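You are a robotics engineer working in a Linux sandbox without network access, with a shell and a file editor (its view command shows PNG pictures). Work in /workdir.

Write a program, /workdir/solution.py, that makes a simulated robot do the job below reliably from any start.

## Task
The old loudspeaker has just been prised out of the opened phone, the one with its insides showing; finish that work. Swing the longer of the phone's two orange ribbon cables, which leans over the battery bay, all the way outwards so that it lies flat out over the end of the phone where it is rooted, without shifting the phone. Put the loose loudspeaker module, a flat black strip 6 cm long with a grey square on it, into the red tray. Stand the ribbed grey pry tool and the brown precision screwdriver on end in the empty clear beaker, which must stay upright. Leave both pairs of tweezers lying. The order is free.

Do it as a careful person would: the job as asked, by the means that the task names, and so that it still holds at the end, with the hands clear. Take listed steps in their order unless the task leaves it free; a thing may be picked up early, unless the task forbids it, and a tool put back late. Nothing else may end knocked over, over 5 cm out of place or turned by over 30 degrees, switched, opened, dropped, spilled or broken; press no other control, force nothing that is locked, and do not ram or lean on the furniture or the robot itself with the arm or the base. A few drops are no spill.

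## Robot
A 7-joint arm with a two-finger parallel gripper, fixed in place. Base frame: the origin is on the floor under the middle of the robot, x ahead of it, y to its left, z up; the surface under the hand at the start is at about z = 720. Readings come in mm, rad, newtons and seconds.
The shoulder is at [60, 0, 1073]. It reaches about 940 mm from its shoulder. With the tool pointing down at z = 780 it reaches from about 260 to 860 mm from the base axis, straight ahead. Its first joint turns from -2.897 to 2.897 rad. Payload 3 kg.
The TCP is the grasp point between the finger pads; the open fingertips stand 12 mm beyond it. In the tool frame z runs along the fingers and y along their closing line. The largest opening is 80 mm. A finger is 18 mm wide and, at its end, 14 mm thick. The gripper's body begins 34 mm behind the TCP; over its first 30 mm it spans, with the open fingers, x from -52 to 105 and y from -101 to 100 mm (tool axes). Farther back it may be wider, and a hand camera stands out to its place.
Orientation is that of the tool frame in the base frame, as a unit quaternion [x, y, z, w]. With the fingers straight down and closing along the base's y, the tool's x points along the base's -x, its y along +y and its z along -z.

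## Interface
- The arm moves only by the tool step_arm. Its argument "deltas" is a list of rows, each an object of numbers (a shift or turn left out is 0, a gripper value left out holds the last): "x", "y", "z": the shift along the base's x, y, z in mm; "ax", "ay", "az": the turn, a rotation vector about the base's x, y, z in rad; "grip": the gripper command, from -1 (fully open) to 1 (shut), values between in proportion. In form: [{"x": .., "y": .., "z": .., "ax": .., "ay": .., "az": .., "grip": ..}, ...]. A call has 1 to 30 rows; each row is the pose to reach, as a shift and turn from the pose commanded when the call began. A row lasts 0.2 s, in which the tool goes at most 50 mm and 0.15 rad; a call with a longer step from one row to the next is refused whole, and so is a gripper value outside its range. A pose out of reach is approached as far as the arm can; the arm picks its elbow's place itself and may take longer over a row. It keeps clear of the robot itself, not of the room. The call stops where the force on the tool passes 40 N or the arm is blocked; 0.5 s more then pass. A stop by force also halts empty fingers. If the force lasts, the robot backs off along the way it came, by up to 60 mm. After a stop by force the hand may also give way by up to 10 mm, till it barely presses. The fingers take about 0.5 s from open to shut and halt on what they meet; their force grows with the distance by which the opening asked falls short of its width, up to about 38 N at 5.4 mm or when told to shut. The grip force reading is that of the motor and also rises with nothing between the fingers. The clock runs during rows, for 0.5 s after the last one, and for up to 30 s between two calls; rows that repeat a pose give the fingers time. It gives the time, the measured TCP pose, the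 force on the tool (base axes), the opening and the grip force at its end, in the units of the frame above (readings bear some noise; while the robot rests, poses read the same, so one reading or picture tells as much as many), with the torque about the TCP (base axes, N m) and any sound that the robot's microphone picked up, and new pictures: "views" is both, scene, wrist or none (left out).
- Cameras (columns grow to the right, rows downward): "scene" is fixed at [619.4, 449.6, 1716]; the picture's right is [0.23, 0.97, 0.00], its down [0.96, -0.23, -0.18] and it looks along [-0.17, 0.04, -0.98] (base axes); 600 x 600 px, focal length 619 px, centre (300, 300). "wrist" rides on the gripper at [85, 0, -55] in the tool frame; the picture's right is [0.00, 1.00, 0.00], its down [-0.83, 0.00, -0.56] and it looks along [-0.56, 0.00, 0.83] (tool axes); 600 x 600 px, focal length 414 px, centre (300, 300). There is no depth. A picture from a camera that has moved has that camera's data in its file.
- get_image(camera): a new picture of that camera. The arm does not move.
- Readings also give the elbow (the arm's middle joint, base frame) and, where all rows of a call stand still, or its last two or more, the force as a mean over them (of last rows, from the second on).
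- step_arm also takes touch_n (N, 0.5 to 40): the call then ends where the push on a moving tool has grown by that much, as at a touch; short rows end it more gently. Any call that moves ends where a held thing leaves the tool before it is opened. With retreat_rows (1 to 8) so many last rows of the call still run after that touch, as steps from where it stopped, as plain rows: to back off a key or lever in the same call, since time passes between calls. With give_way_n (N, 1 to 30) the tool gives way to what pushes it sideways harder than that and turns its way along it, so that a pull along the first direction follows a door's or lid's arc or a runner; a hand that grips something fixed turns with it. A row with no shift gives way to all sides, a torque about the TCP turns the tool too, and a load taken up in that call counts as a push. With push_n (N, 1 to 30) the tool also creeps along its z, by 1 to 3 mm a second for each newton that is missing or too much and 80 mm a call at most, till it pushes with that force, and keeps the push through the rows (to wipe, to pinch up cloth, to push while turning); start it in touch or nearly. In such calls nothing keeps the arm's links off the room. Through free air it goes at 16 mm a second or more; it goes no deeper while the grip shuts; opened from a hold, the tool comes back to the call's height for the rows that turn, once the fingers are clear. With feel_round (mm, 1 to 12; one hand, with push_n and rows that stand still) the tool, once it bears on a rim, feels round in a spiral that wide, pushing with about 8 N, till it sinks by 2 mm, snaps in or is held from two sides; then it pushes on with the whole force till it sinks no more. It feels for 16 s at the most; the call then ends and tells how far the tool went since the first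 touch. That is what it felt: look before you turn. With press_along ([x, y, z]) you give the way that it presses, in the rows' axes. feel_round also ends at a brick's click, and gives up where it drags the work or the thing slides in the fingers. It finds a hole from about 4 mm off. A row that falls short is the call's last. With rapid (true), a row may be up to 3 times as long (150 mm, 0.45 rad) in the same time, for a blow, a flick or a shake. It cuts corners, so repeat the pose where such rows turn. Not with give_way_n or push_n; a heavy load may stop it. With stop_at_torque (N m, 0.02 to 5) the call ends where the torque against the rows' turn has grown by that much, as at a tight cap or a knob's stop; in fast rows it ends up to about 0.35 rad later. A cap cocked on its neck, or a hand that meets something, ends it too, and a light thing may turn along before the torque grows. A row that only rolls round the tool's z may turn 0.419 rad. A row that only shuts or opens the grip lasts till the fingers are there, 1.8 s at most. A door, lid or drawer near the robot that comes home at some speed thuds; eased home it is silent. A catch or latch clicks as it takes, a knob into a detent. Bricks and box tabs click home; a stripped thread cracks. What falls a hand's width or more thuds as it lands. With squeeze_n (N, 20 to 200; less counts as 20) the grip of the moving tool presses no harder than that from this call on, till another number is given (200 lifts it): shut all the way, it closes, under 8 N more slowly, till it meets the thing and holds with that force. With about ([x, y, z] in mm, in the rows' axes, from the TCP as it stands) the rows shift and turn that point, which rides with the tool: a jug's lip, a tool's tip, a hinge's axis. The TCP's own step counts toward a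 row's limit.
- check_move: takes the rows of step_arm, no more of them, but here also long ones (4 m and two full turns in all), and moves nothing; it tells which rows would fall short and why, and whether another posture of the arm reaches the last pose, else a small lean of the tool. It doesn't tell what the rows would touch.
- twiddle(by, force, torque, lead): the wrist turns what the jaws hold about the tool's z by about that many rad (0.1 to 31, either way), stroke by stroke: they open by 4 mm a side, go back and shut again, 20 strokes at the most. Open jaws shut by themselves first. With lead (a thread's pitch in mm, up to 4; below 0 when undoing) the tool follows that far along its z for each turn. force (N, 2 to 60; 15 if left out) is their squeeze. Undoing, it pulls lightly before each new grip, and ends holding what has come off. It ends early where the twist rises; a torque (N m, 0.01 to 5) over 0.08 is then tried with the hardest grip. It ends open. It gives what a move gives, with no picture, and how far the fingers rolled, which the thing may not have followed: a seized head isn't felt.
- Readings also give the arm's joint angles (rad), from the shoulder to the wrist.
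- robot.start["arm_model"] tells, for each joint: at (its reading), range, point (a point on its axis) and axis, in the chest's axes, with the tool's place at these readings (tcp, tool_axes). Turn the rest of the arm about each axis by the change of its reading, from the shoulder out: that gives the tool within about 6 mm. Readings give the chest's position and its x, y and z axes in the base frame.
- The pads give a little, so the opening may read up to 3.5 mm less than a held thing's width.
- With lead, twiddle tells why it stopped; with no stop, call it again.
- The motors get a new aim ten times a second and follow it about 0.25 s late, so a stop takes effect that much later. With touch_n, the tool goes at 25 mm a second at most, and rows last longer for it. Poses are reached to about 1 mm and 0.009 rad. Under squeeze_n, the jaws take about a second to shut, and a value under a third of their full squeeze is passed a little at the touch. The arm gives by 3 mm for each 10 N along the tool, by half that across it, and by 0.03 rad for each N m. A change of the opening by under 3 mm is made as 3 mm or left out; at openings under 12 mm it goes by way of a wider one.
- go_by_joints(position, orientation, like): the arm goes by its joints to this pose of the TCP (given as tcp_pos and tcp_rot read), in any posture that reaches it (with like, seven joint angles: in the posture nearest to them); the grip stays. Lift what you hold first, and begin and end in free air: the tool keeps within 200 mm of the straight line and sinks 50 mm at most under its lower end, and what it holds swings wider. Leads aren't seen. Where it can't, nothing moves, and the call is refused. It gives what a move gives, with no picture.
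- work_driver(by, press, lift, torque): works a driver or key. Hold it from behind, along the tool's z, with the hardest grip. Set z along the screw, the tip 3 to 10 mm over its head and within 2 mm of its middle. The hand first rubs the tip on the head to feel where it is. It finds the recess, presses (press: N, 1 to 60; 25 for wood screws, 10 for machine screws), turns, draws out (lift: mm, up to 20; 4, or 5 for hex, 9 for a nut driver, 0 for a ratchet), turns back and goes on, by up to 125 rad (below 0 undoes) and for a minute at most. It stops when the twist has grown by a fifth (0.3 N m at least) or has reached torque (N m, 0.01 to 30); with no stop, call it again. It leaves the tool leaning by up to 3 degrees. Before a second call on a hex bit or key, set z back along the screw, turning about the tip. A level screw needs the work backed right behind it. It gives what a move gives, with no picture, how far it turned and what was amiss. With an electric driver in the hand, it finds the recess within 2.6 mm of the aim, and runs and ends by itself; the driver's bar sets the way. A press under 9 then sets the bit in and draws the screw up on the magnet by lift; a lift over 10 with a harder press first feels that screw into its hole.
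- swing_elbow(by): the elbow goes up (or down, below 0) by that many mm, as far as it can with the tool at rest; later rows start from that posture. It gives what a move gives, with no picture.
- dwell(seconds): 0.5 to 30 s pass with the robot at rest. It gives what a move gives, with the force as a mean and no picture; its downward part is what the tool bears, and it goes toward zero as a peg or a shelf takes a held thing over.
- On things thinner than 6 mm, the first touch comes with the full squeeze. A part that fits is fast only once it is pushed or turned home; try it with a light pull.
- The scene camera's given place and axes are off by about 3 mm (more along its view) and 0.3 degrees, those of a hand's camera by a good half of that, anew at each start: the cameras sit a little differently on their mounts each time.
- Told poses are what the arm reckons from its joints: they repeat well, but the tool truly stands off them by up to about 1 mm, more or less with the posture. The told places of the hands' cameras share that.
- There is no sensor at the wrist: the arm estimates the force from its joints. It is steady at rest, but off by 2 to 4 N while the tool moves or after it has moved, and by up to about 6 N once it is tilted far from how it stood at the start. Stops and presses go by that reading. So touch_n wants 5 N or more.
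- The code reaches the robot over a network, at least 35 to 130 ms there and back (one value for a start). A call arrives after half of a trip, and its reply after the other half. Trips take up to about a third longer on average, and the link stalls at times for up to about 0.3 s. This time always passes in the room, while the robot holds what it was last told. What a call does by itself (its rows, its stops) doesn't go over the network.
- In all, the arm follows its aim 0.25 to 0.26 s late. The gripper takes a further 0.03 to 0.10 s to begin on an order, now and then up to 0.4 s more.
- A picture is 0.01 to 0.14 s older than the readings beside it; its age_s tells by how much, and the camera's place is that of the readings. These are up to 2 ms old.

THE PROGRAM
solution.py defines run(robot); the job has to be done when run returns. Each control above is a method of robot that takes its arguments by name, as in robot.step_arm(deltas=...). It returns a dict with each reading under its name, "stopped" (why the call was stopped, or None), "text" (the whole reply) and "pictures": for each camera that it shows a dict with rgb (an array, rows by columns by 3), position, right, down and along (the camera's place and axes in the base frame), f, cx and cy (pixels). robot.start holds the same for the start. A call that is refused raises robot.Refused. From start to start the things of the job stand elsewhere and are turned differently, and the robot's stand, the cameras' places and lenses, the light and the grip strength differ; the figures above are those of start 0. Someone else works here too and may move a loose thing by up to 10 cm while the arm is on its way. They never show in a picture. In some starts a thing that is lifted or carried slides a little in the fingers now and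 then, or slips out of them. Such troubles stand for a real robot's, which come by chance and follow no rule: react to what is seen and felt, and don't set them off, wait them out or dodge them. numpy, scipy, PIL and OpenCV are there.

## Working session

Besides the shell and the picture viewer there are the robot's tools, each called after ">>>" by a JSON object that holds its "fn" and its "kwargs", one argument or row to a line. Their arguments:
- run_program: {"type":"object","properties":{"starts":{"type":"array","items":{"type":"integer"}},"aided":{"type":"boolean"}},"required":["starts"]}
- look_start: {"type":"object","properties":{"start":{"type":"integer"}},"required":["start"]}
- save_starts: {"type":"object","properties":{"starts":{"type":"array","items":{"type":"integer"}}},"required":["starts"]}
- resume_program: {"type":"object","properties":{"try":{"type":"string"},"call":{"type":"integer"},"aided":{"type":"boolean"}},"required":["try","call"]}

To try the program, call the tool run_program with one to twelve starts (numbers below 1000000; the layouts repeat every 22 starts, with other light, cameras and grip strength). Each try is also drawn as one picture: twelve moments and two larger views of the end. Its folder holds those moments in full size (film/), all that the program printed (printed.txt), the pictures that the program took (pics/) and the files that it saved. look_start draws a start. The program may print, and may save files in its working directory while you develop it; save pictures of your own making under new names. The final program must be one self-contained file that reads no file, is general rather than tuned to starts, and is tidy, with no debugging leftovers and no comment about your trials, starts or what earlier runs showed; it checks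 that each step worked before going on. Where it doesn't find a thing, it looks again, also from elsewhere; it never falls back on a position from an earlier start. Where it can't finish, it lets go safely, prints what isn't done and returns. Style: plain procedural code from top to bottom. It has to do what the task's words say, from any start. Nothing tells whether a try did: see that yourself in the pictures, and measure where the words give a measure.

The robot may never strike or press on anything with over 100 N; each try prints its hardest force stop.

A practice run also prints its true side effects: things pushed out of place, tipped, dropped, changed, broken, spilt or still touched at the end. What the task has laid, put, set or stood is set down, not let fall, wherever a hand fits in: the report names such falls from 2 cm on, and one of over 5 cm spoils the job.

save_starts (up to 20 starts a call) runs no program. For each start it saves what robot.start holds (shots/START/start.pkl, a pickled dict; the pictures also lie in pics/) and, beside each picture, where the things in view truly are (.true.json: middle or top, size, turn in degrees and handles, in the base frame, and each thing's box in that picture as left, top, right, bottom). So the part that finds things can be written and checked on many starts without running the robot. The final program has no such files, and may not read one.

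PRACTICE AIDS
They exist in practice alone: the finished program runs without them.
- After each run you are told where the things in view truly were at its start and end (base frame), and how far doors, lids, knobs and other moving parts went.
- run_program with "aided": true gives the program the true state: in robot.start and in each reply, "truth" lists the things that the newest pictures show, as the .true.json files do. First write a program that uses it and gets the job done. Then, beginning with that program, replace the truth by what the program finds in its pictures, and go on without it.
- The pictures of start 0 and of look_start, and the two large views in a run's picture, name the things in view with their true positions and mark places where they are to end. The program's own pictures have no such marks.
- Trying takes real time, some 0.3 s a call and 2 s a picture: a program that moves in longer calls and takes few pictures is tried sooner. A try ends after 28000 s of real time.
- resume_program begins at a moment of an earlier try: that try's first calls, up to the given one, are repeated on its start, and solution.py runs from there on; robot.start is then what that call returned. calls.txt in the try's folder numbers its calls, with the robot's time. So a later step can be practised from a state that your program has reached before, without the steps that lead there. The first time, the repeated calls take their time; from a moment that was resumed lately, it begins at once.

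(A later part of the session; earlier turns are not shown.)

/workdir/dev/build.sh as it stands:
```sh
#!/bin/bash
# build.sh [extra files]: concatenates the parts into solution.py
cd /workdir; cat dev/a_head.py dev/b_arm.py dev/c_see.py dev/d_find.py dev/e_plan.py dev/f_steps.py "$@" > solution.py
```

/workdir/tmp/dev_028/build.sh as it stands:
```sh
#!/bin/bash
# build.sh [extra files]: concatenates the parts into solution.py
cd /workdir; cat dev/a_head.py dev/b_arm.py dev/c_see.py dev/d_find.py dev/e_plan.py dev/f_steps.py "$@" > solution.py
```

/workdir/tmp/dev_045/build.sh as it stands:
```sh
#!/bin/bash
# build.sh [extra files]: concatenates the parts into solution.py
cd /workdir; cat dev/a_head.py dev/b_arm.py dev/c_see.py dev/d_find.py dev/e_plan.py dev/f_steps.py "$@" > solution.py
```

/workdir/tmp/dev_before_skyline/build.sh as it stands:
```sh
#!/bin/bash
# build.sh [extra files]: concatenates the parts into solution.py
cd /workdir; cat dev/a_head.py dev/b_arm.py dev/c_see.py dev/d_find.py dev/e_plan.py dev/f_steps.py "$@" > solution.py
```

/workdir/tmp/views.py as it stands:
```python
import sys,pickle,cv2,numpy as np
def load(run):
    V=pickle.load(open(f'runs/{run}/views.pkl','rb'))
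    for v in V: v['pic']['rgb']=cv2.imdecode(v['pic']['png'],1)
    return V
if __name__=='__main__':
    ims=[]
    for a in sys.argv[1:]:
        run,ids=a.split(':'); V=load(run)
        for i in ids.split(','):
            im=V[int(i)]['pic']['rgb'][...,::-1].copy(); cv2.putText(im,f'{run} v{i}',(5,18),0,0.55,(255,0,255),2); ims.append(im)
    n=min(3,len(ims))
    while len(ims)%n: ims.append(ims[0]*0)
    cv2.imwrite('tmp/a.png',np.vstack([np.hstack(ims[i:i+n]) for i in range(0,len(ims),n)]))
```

```bash
cd /workdir && sed -n 50,200p runs/050_start125/log.txt | cut -c1-170; echo; sed -n 300,320p runs/050_start125/log.txt | cut -c1-170
```

```text
  173   search screwdriver v14 wrist 0.56 [827.7  46.8] 54 err [-0.5 -0.8]
  173   plan 0.5 [53.3 12.2 99.  99.   1.5] z [ 39  59 -71] roll -0.05 [803.8  13.4 736. ] {'opening': 20.65, 'final': 1.0}
  191   confirm screwdriver v15 0.39 [ 0.5 -0.9] -0.000 err [-1.   0.2]
  198   lower -0.1 touch [-0.7, 0.8, 0.9]
  199   grip 0.0 -> 8.7 42.2 [-0.2, 1.05, 0.18, 1.43, 1.13, 0.59, 1.14]
  199   sound screwdriver v16 0.75 err [-0.7  0.2]
  200   plan 4.9 [ 6.8 99.  48.9 -5.6 99. ] z [ 45 -26 -85] roll 0.00 [928.7  61.2 834.1] {'drop': 11.0, 'opening': 20.0}
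  200   route 34 34 35 35 35 36 36 36 36 36 35 35 35 34 80 105 138 137 136 135 135
  212   DROP at [887.2  46.6 955.5] 0.0
  212   ! stand_tool it slipped out of the fingers
  213   grip 22.0 -> 22.0 0.0 [0.3, 0.88, -0.33, 1.21, 0.05, 0.7, 0.78]
  215 free_hand done cpu 55
  222     truth precision screwdriver ([903.0, -126.0, 734.0], -140.0, 60, None) [725.0, 744.0]
  222   search beaker v17 wrist 0.91 [926.4  63.1] 0 err [-0.4  1.9]
  222   standing screwdriver v17 0.17 [ 29.8 -10.2] [ 11.2 -32.3]
  226   standing screwdriver v18 0.15 [ 24.8 -20.1] [ -1.  -26.5]
  232   standing screwdriver v19 0.28 [ 30. -15.] [ 29.3 -15. ]
  236   standing screwdriver v20 0.32 [ 14.7 -30. ] [-14.4 -30.8]
  236   ! check_tool the screwdriver does not stand in the beaker
  240   search red tray v21 scene 0.98 [ 613.2 -147. ] 315 err [-2.3  0.6]
  240   search beaker v21 scene 0.96 [926.5  64. ] 0 err [-0.5  1. ]
  240   search opened phone v21 scene 0.83 [551.4 129. ] 224 
  240 survey done cpu 65
  252   search screwdriver v22 wrist 0.07 [1008.5    2.8] 265 err [141.8 -96.3]
  252   search screwdriver v21 scene 0.34 0.24 0.22 0.19 0.11 [767.9 172.9] 309 err [318.1 -85.6]
  259   search screwdriver v23 wrist 0.09 [712.3 246.3] 130 err [-407.7   98.8]
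  263   search screwdriver v24 wrist 0.08 [596.1 110.7] 237 err [ 35.8 384.8]
  268   search screwdriver v25 wrist 0.08 [525.5 153.7] 46 err [  58.4 -465. ]
  271   search screwdriver v26 wrist 0.08 [692.2 370.5] 119 err [-537.4   60.6]
  274   search screwdriver v27 wrist 0.07 [721.6 319.1] 305 err [ 468.9 -112.4]
  279   search screwdriver v28 wrist 0.07 [763.8 -87.4] 216 err [-85.7 112.9]
  284   search screwdriver v29 wrist 0.08 [519.   77.9] 316 err [417.  116.1]
  289   search screwdriver v30 wrist 0.05 [ 483.4 -246.5] 133 err [-199.3 -383.3]
  293   search screwdriver v31 wrist 0.27 [ 891.7 -134.7] 40 err [ 9.2 -0.6]
  297   search screwdriver v32 wrist 0.33 [ 894.  -132.5] 220 err [-6.1  0.8]
  297   plan 4.0 [99.  41.8 23.7 20.2  1.6] z [ 41  29 -87] roll -0.05 [ 900.1 -126.8  736. ] {'opening': 20.65, 'final': 0.0}
  310   ! doubt the screwdriver does not show where it was
  310   ! confirm the screwdriver does not show where it was
  310   ! stand_tool the screwdriver does not show where it was
  311   grip 28.0 -> 28.1 0.1 [-0.28, 1.27, 0.17, 0.86, 0.36, 0.68, -1.2]
  313 free_hand done cpu 95
  319   search beaker v34 wrist 0.90 [926.6  63. ] 0 err [-0.6  2. ]
  319   standing screwdriver v34 0.18 [ 29.9 -10.2] [ 13.4 -31.3]
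  322   standing screwdriver v35 0.15 [ 24.8 -20.1] [  0.9 -26.4]
  328   standing screwdriver v36 0.28 [ 30. -15.] [ 29.3 -15. ]
  332   standing screwdriver v37 0.31 [ 19.7 -25.1] [-12.2 -32. ]
  332   ! check_tool the screwdriver does not stand in the beaker
  337   search red tray v38 scene 0.98 [ 613.2 -147.7] 135 err [ 2.7 -1.1]
  337   search beaker v38 scene 0.95 [926.5  63.9] 0 err [-0.5  1.1]
  337   search opened phone v38 scene 0.83 [551.5 129. ] 224 
  337 survey done cpu 106
  337   search screwdriver v38 scene 0.35 0.29 0.24 0.24 0.11 [767.8 172.9] 309 err [318.1 -85.7]
  352   search screwdriver v39 wrist 0.07 [884.4 211.1] 84 err [-336.6  -52.7]
  356   search screwdriver v40 wrist 0.07 [710.9 338.1] 294 err [503.5 -15.1]
  360   search screwdriver v41 wrist 0.07 [695.7 352.6] 122 err [-516.5   82.2]
  365   search screwdriver v42 wrist 0.08 [580.1 114.4] 23 err [ 199.3 -348.5]
  370   search screwdriver v43 wrist 0.07 [712.  336.1] 305 err [ 487.8 -116.8]
  374   search screwdriver v44 wrist 0.08 [874.7 -76.3] 325 err [ 50.3 -29.5]
  380   search screwdriver v45 wrist 0.06 [312.9 -88.9] 139 err [-469.8 -353. ]
  385   search screwdriver v46 wrist 0.06 [ 557.4 -236.6] 314 err [159.3 320.9]
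  390   search screwdriver v47 wrist 0.28 [ 902.  -127.2] 40 err [-3.5  0.3]
  394   search screwdriver v48 wrist 0.33 [ 897.9 -131. ] 40 err [2.1 0.6]
  394   plan 5.4 [88.7 34.1 34.7 33.5  0.7] z [ 34  -1 -94] roll -0.23 [ 889.9 -134.1  738.8] {'opening': 17.5, 'final': 0.0}
  413   confirm screwdriver v49 0.25 [-6.3 -0.1] 0.006 err [8.4 0.6]
  419   lower 0.3 touch [0.6, -0.9, 1.5]
  420   grip 0.0 -> 10.6 42.2 [-0.15, 1.33, -0.03, 0.88, 0.13, 0.58, -0.99]
  420   sound screwdriver v50 0.00 err [7.2 5.1]
  420   ! doubt the screwdriver has shifted
  420   ! stand_tool the screwdriver has shifted
  422   grip 22.0 -> 21.7 0.1 [-0.15, 1.33, -0.03, 0.88, 0.13, 0.58, -0.99]
  423 free_hand done cpu 136
  430   search beaker v51 wrist 0.87 [926.   63.6] 0 err [-0.   1.4]
  430   standing screwdriver v51 0.18 [ 29.8 -10.2] [ 11.2 -32.3]
  433   standing screwdriver v52 0.15 [ 24.8 -20.1] [ -1.  -26.5]
  439   standing screwdriver v53 0.26 [ 30. -15.] [ 29.3 -15. ]
  443   standing screwdriver v54 0.32 [ 24.6 -20.1] [-17.9 -29.1]
  443   ! check_tool the screwdriver does not stand in the beaker
  448   search red tray v55 scene 0.98 [ 613.1 -146.9] 315 err [-2.1  0.6]
  448   search beaker v55 scene 0.96 [926.5  64. ] 0 err [-0.5  1. ]
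  448   search opened phone v55 scene 0.83 [551.4 128.9] 224 
  448 survey done cpu 147
  448   search screwdriver v55 scene 0.35 0.24 0.22 0.18 0.12 [767.4 172.9] 308 err [317.4 -84.1]
  464   search screwdriver v56 wrist 0.06 [868.5 291.6] 104 err [-415.1   69.6]
  468   search screwdriver v57 wrist 0.09 [ 664.6 -125.1] 43 err [ 168.9 -161.4]
  473   search screwdriver v58 wrist 0.07 [700.6 345.5] 125 err [-501.3  109.8]
  477   search screwdriver v59 wrist 0.07 [710.5 336.5] 294 err [500.7 -21.3]
  480   search screwdriver v60 wrist 0.07 [691.5 374.8] 117 err [-542.4   39.6]
  484   search screwdriver v61 wrist 0.05 [877.9 141.9] 267 err [268.8  33.4]
  490   search screwdriver v62 wrist 0.09 [548.1  99.4] 54 err [  22.5 -417. ]
  495   search screwdriver v63 wrist 0.06 [ 496.9 -327.6] 254 err [-302.1  330.9]
  499   search screwdriver v64 wrist 0.04 [ 770.  -127.2] 132 err [-86.1 -94.9]
  505   search screwdriver v65 wrist 0.08 [511.1 142.1] 47 err [  68.2 -467.2]
  514   search screwdriver v66 wrist 0.07 [1008.3    7.6] 258 err [155.4 -80.2]
  519   search screwdriver v67 wrist 0.14 [688.2 366.6] 125 err [-525.3  113.7]
  525   search screwdriver v68 wrist 0.07 [ 393.9 -126.4] 316 err [361.1 352. ]
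  525   ! stand_tool the screwdriver is nowhere to be seen
  528   grip 27.7 -> 27.7 0.1 [0.01, 0.1, -0.08, 2.37, -0.17, 0.94, -0.39]
  529 free_hand done cpu 180
  534   search beaker v69 wrist 0.91 [926.4  63.3] 0 err [-0.4  1.7]
  534   standing screwdriver v69 0.18 [ 29.9 -10.2] [ 13.4 -31.3]
  538   standing screwdriver v70 0.15 [ 24.8 -20.1] [  0.9 -26.4]
  544   standing screwdriver v71 0.28 [ 30. -15.] [ 29.3 -15. ]
  548   standing screwdriver v72 0.31 [ 14.7 -30. ] [-16.6 -29.8]
  548   ! check_tool the screwdriver does not stand in the beaker
  552   search red tray v73 scene 0.98 [ 613.  -146.8] 315 err [-2.   0.6]
  552   search beaker v73 scene 0.96 [926.5  63.9] 0 err [-0.5  1.1]
  552   search opened phone v73 scene 0.83 [551.4 128.9] 224 
  552 survey done cpu 192
  552   search screwdriver v73 scene 0.36 0.22 0.22 0.20 0.12 [767.4 172.8] 308 err [317.5 -83.2]
  567   search screwdriver v74 wrist 0.06 [878.6 146.4] 268 err [273.7  29.9]
  572   search screwdriver v75 wrist 0.07 [699.4 346.4] 124 err [-505.5   96.2]
  576   search screwdriver v76 wrist 0.08 [579.9 113.4] 22 err [ 202.1 -344.7]
  581   search screwdriver v77 wrist 0.12 [690.8 368.5] 125 err [-525.3  117.7]
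  584   search screwdriver v78 wrist 0.08 [690.1 368.5] 124 err [-527.3  109.7]
  589   search screwdriver v79 wrist 0.10 [830.6 -34.3] 232 err [ 32.8 111. ]
  594   search screwdriver v80 wrist 0.09 [546.7  99.8] 52 err [  35.5 -417.5]
  599   search screwdriver v81 wrist 0.08 [ 504.8 -330.3] 257 err [-283.8  339.1]
  603   search screwdriver v82 wrist 0.04 [ 770.9 -129.1] 145 err [-103.8  -73.6]
  608   search screwdriver v83 wrist 0.08 [591.4 151.1] 315 err [414.4  19.9]
  618   search screwdriver v84 wrist 0.08 [1012.1    2.5] 268 err [ 134.7 -109.2]
  623   search screwdriver v85 wrist 0.11 [690.7 366.7] 122 err [-528.9   90.8]
  629   search screwdriver v86 wrist 0.02 [552.9 -41.3] 226 err [-175.4  309.8]
  629   ! stand_tool the screwdriver is nowhere to be seen
  632   grip 33.7 -> 33.8 0.1 [-0.0, 0.09, -0.06, 2.38, -0.17, 0.94, -0.38]
  634 free_hand done cpu 226
  638   search beaker v87 wrist 0.90 [926.8  63.2] 0 err [-0.8  1.8]
  638   standing screwdriver v87 0.18 [ 29.9 -10.2] [ 13.4 -31.3]
  642   standing screwdriver v88 0.16 [  0.3 -29.8] [ 32.4 -11.8]
  648   standing screwdriver v89 0.28 [ 30. -15.] [ 28.  -17.3]
  652   standing screwdriver v90 0.31 [ -0.2 -30. ] [-18.  -28.6]
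  652   ! check_tool the screwdriver does not stand in the beaker
  656   search red tray v91 scene 0.98 [ 613.3 -147.1] 315 err [-2.4  0.6]
  656   search beaker v91 scene 0.96 [926.6  64.1] 0 err [-0.6  0.9]
  656   search opened phone v91 scene 0.82 [551.5 129. ] 224 
  656 survey done cpu 238
  656   search screwdriver v91 scene 0.34 0.30 0.24 0.23 0.11 [767.9 173. ] 309 err [316.8 -85.9]
  672   search screwdriver v92 wrist 0.06 [875.1 132.9] 281 err [260.8 -25.8]
  676   search screwdriver v93 wrist 0.07 [723.6 320.3] 306 err [ 465.7 -121.3]
  682   search screwdriver v94 wrist 0.08 [465.8 113.9] 134 err [-474.5 -142.9]
  686   search screwdriver v95 wrist 0.05 [761.2 183.6] 131 err [-324.7  102.6]
  690   search screwdriver v96 wrist 0.08 [786.2 166.9] 272 err [298.9 101.7]
  695   search screwdriver v97 wrist 0.06 [ 910.9 -105.1] 49 err [-25.8  -5.4]
  700   search screwdriver v98 wrist 0.09 [548.4  99.3] 52 err [  36.4 -415.7]
  706   search screwdriver v99 wrist 0.08 [ 494.5 -321.9] 251 err [-315.7  317.4]
  709   search screwdriver v100 wrist 0.15 [ 772.9 -129.1] 130 err [-80.7 -95.9]
  715   search screwdriver v101 wrist 0.08 [591.7 151.7] 315 err [414.7  16.4]
  720   search screwdriver v102 wrist 0.07 [710.5 336.9] 294 err [501.3 -15.8]
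  726   search screwdriver v103 wrist 0.13 [336.4 -35.8] 98 err [-168.8 -543.7]
  726   ! stand_tool the screwdriver is nowhere to be seen
  730   grip 39.8 -> 39.9 0.1 [-0.15, 0.1, -0.12, 2.37, 0.19, 0.95, 0.37]
  731 free_hand done cpu 272

 1060   search screwdriver v139 scene 0.36 0.23 0.19 0.17 0.10 [947.2  77.2] 215 err [158.8 139.3]
 1074   search screwdriver v140 wrist 0.06 [1048.8   86.6] 45 err [-258.8  -43.7]
 1079   search screwdriver v141 wrist 0.16 [774.7 165.5] 270 err [292.9 125.5]
 1084   search screwdriver v142 wrist 0.07 [944.4  82.4] 225 err [180.9 117.3]
 1087   search screwdriver v143 wrist 0.08 [944.4  64. ] 199 err [105.  167.5]
 1092   search screwdriver v144 wrist 0.09 [534.6 176.6] 222 err [-69.  469.4]
 1097   search screwdriver v145 wrist 0.09 [968.4  95.3] 215 err [185.9 142.7]
 1103   search screwdriver v146 wrist 0.14 [543.8  99.8] 59 err [ -10.7 -421.2]
 1108   search screwdriver v147 wrist 0.07 [ 623.3 -185.6] 282 err [  0.9 280.8]
 1113   search screwdriver v148 wrist 0.33 [ 910.7 -116.7] 40 err [-17.   -0.9]
 1117   search screwdriver v149 wrist 0.34 [ 896.4 -129.7] 40 err [2.3 0. ]
 1117   plan 6.2 [99.  42.7 23.7 20.2  1.5] z [ 41  29 -87] roll -0.05 [ 898.7 -127.3  736. ] {'opening': 20.65, 'final': 0.0}
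 1130   doubt yields the screwdriver does not show where it was
 1130   confirm screwdriver v150 0.34 [0. 0.] 0.000 err [2.3 0. ]
 1137   lower -0.0 touch [-0.8, 0.6, 1.7]
 1138   grip 0.0 -> 10.6 42.0 [-0.21, 1.5, 0.04, 0.59, 0.51, 0.76, -1.25]
 1140   plan 0.8 [39.  12.6 31.8 31.8 13.8] z [ 41  29 -87] roll -0.05 [823.1  52.7 736.1] {'opening': 24.0}
 1140   route 51 51 51 51 51 51 51 55 55 55 55 54 172 173 174 175
 1149   DROP at [822.6  52.6 911. ] 0.0
 1149   ! stand_tool it slipped out of the fingers
 1150   grip 22.0 -> 22.0 0.1 [-0.02, 0.69, 0.09, 1.63, 0.54, 0.44, -1.12]
```

```bash
cd /workdir && python tmp/views.py 050_start125:31,32,33,49,50,97
```

```text
(no output)
```

View /workdir/tmp/a.png

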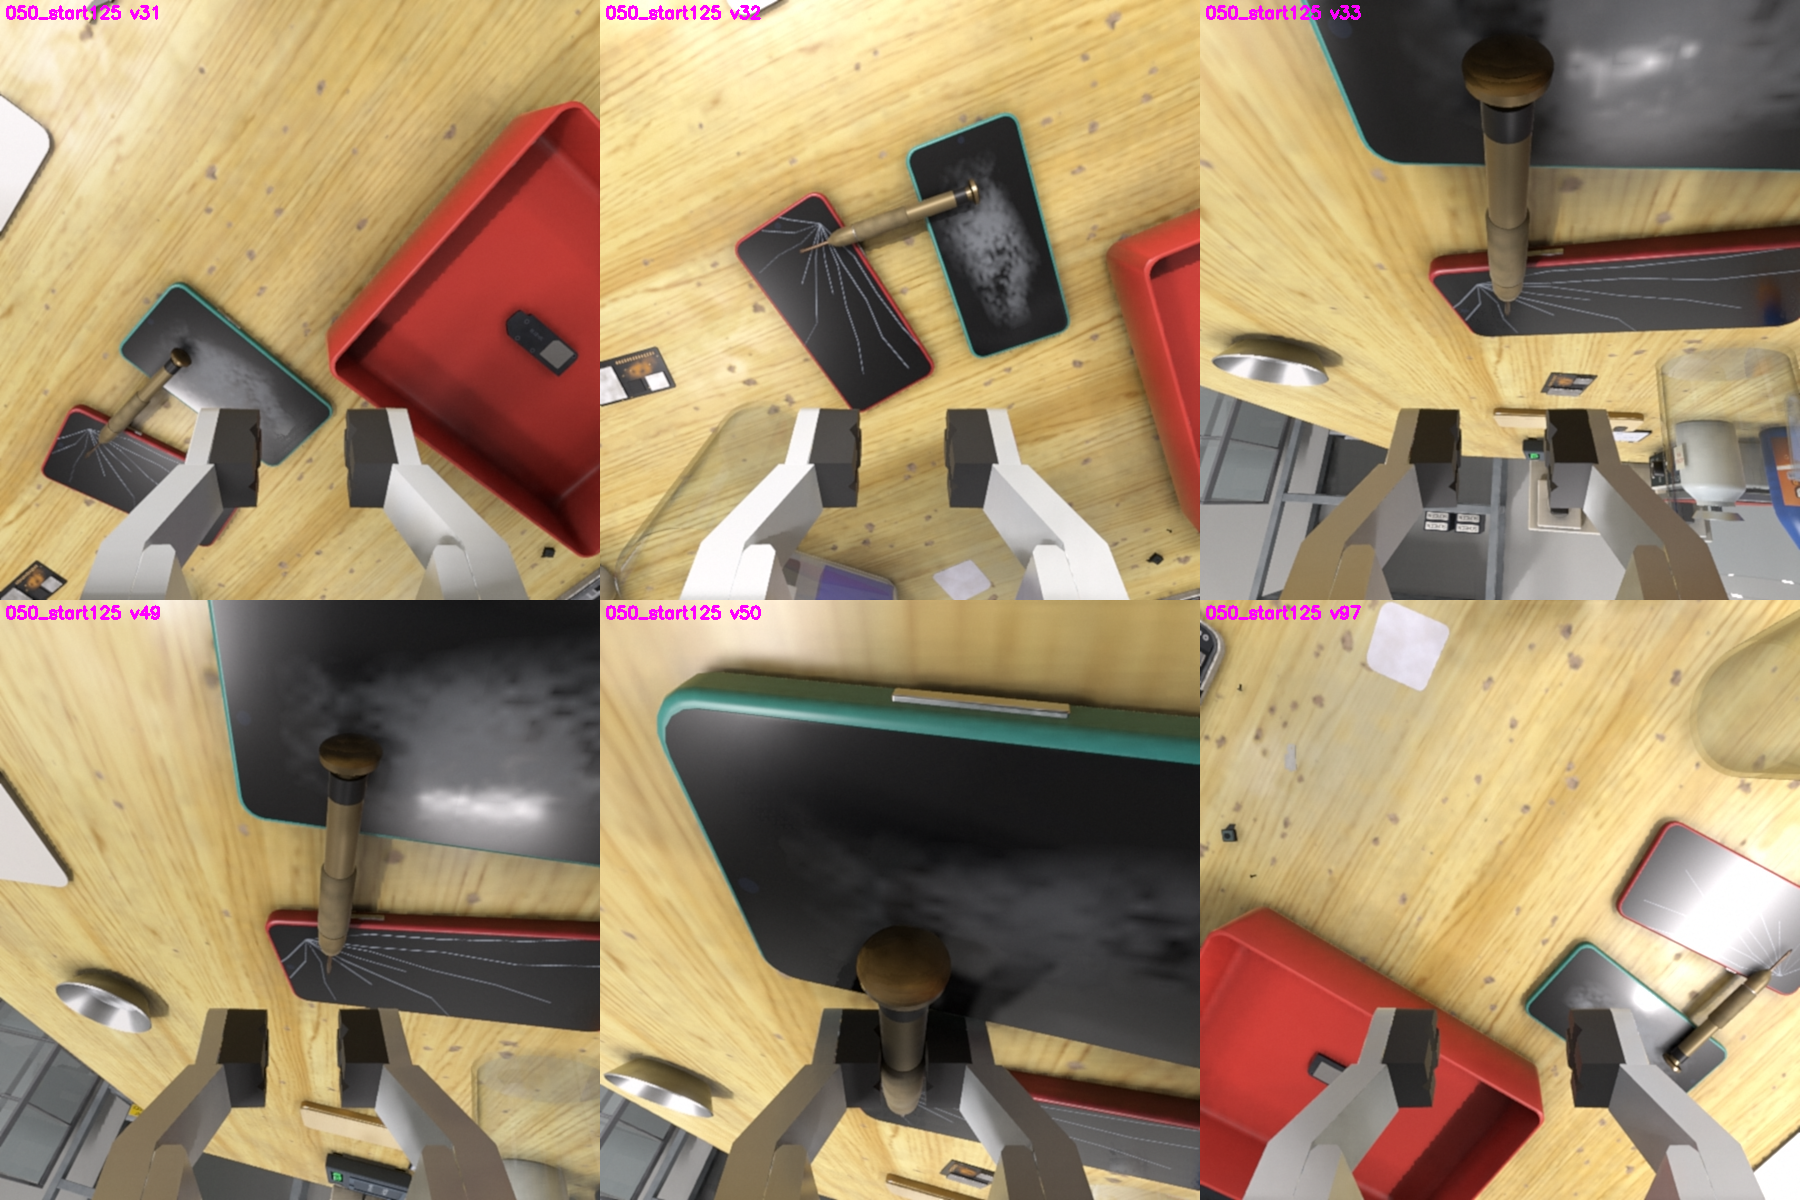

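```bash
cd /workdir && sed -n 185,232p runs/050_start110/log.txt | cut -c1-170
```

```text
  619   confirm pry tool v56 0.74 [ 2.6 -0.1] 0.000 err [-3.6  0. ]
  626   lower 0.3 touch [0.6, -1.8, 3.3]
  627   grip 0.0 -> 8.0 29.6 [1.05, 0.65, 0.09, 2.11, 1.87, 0.23, -2.4]
  629   plan 0.5 [ 7.9 92.4 99.  49.8 99. ] z [ 58  58 -57] roll 0.00 [631.7 556.  857.1] {'drop': 0.0, 'opening': 20.0}
  629   route 33 34 35 35 36 36 36 37 37 37 37 37 37 37 36 65 83 112 151 178 177 177 176 175 175
  639   DROP at [ 613.9  558.2 1029.1] 0.0
  639   ! stand_tool it slipped out of the fingers
  640   grip 22.0 -> 22.1 0.0 [0.87, 0.56, -0.04, 1.78, 0.28, -0.14, -3.27]
  642 free_hand done cpu 147
  644     truth ribbed pry tool ([580.0, 564.0, 724.0], -77.0, 90, None) [720.0, 729.0]
  644   search beaker v57 wrist 0.90 [624.5 571.2] 0 err [-0.5 -0.2]
  644   standing pry tool v57 0.19 [-29.9  -9.4] [-21.2  37.4]
  648   standing pry tool v58 0.23 [-29.7  -9.3] [-5.6 46.7]
  654   standing pry tool v59 0.21 [ 0.2 24.2] [ 18.3 -40. ]
  661   go_by_joints [ 1.6  0.9 -1.   1.4  0.5  1.   0.8] [ 0.9  0.7 -0.   1.4 -0.3  0.9  1.2] [537.6 580.4 997.6] [537.2 580.7 997.6]
  664   standing pry tool v60 0.41 [19.3  0.2] [-38.9  19. ]
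  664   ! check_tool the pry tool does not stand in the beaker
  669   search red tray v61 scene 0.98 [637.6 330.1] 180 err [2.6 0.1]
  669   search beaker v61 scene 0.88 [624.3 571.4] 0 err [-0.3 -0.4]
  669   search opened phone v61 scene 0.80 [398.6 482.9] 268 
  669 survey done cpu 159
  680   search pry tool v62 wrist 0.10 [580.4 563.1] 283 err [-1.  -0.2]
  680   search pry tool v61 scene 0.58 0.55 0.20 0.15 0.15 [387.2 661. ] 508 err [-214.9  -19.9]
  691   search pry tool v63 wrist 0.10 [394.9 655.5] 508 err [-205.5  -20.1]
  696   search pry tool v64 wrist 0.64 [581.  563.1] 283 err [-1.1 -0.7]
  696   ! cheapest there is no room for the hand
  696   ! stand_tool there is no room for the hand
  705   grip 28.1 -> 27.9 0.1 [0.78, 0.92, -0.01, 1.08, 0.34, 1.2, 1.32]
  707 free_hand done cpu 179
  708   search beaker v65 wrist 0.85 [624.6 571.3] 0 err [-0.6 -0.3]
  708   standing pry tool v65 0.17 [-4.6 -4.6] [27.4 30.3]
  722   standing pry tool v66 0.24 [-29.7  -9.3] [-2.7 47.5]
  727   standing pry tool v67 0.21 [-4.7  9.4] [ 18.9 -37.5]
  733   standing pry tool v68 0.40 [14.3  0.2] [-37.7  19.3]
  733   ! check_tool the pry tool does not stand in the beaker
  738   search red tray v69 scene 0.98 [637.5 330.2] 180 err [2.5 0.2]
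  738   search beaker v69 scene 0.88 [624.3 571.4] 0 err [-0.3 -0.4]
  738   search opened phone v69 scene 0.80 [398.6 482.9] 268 
  738 survey done cpu 191
  738   search pry tool v69 scene 0.57 0.55 0.20 0.15 0.15 [387.1 661. ] 508 err [-215.   -19.9]
  754   search pry tool v70 wrist 0.10 [394.9 655.1] 508 err [-205.2  -21.1]
  760   search pry tool v71 wrist 0.66 [580.8 562.9] 283 err [-1.2 -0.5]
  760   ! cheapest there is no room for the hand
  760   ! cheapest there is no room for the hand
  760   ! stand_tool there is no room for the hand
  773   grip 33.9 -> 34.0 0.1 [0.87, 0.88, -0.15, 1.18, 0.46, 1.08, 1.54]
  775 free_hand done cpu 213
  776   search beaker v72 wrist 0.86 [624.3 571.8] 0 err [-0.3 -0.8]
```

```bash
cd /workdir && python tmp/views.py 050_start110:61,62,64
```

```text
(no output)
```

View /workdir/tmp/a.png

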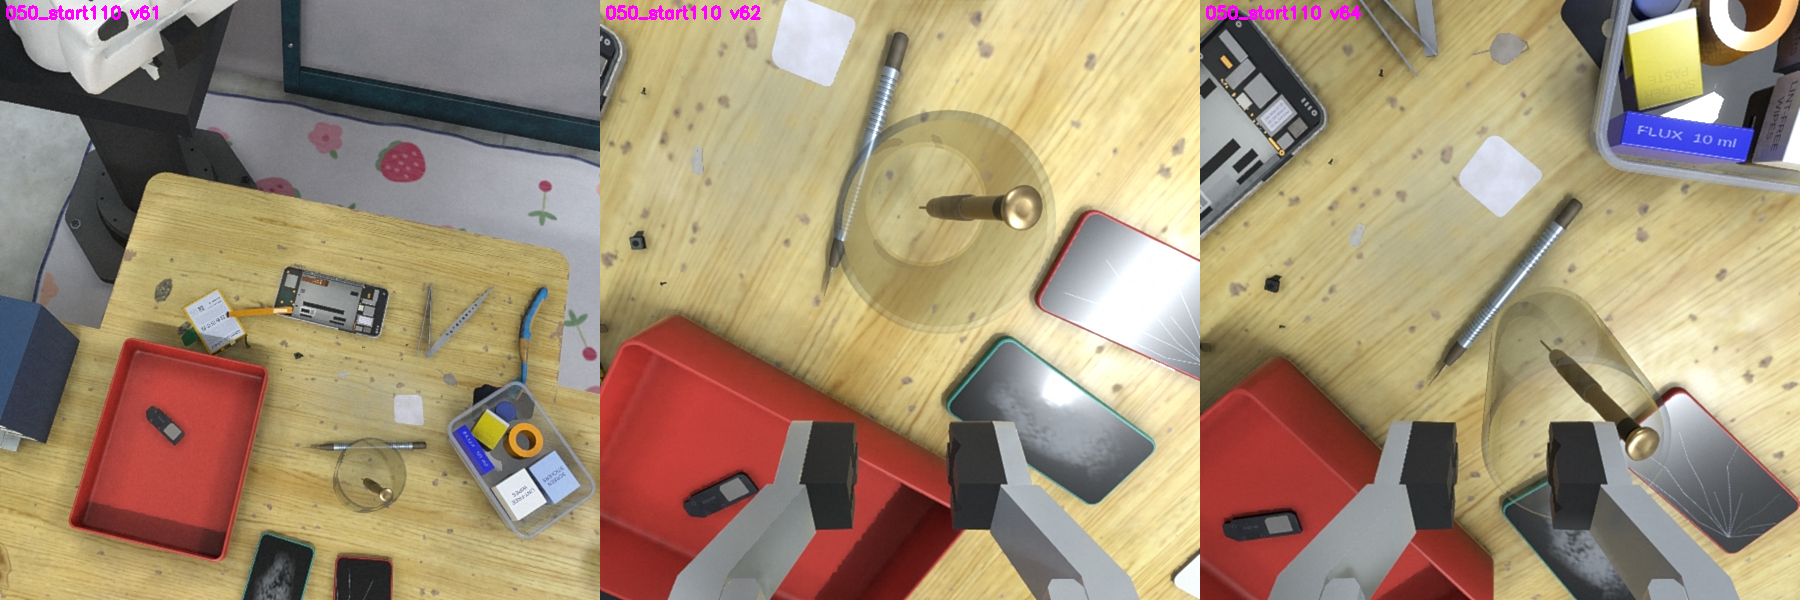

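```bash
cd /workdir && dev/build.sh && cmp solution.py tmp/solution_050.py && echo plain
```

```text
plain
```

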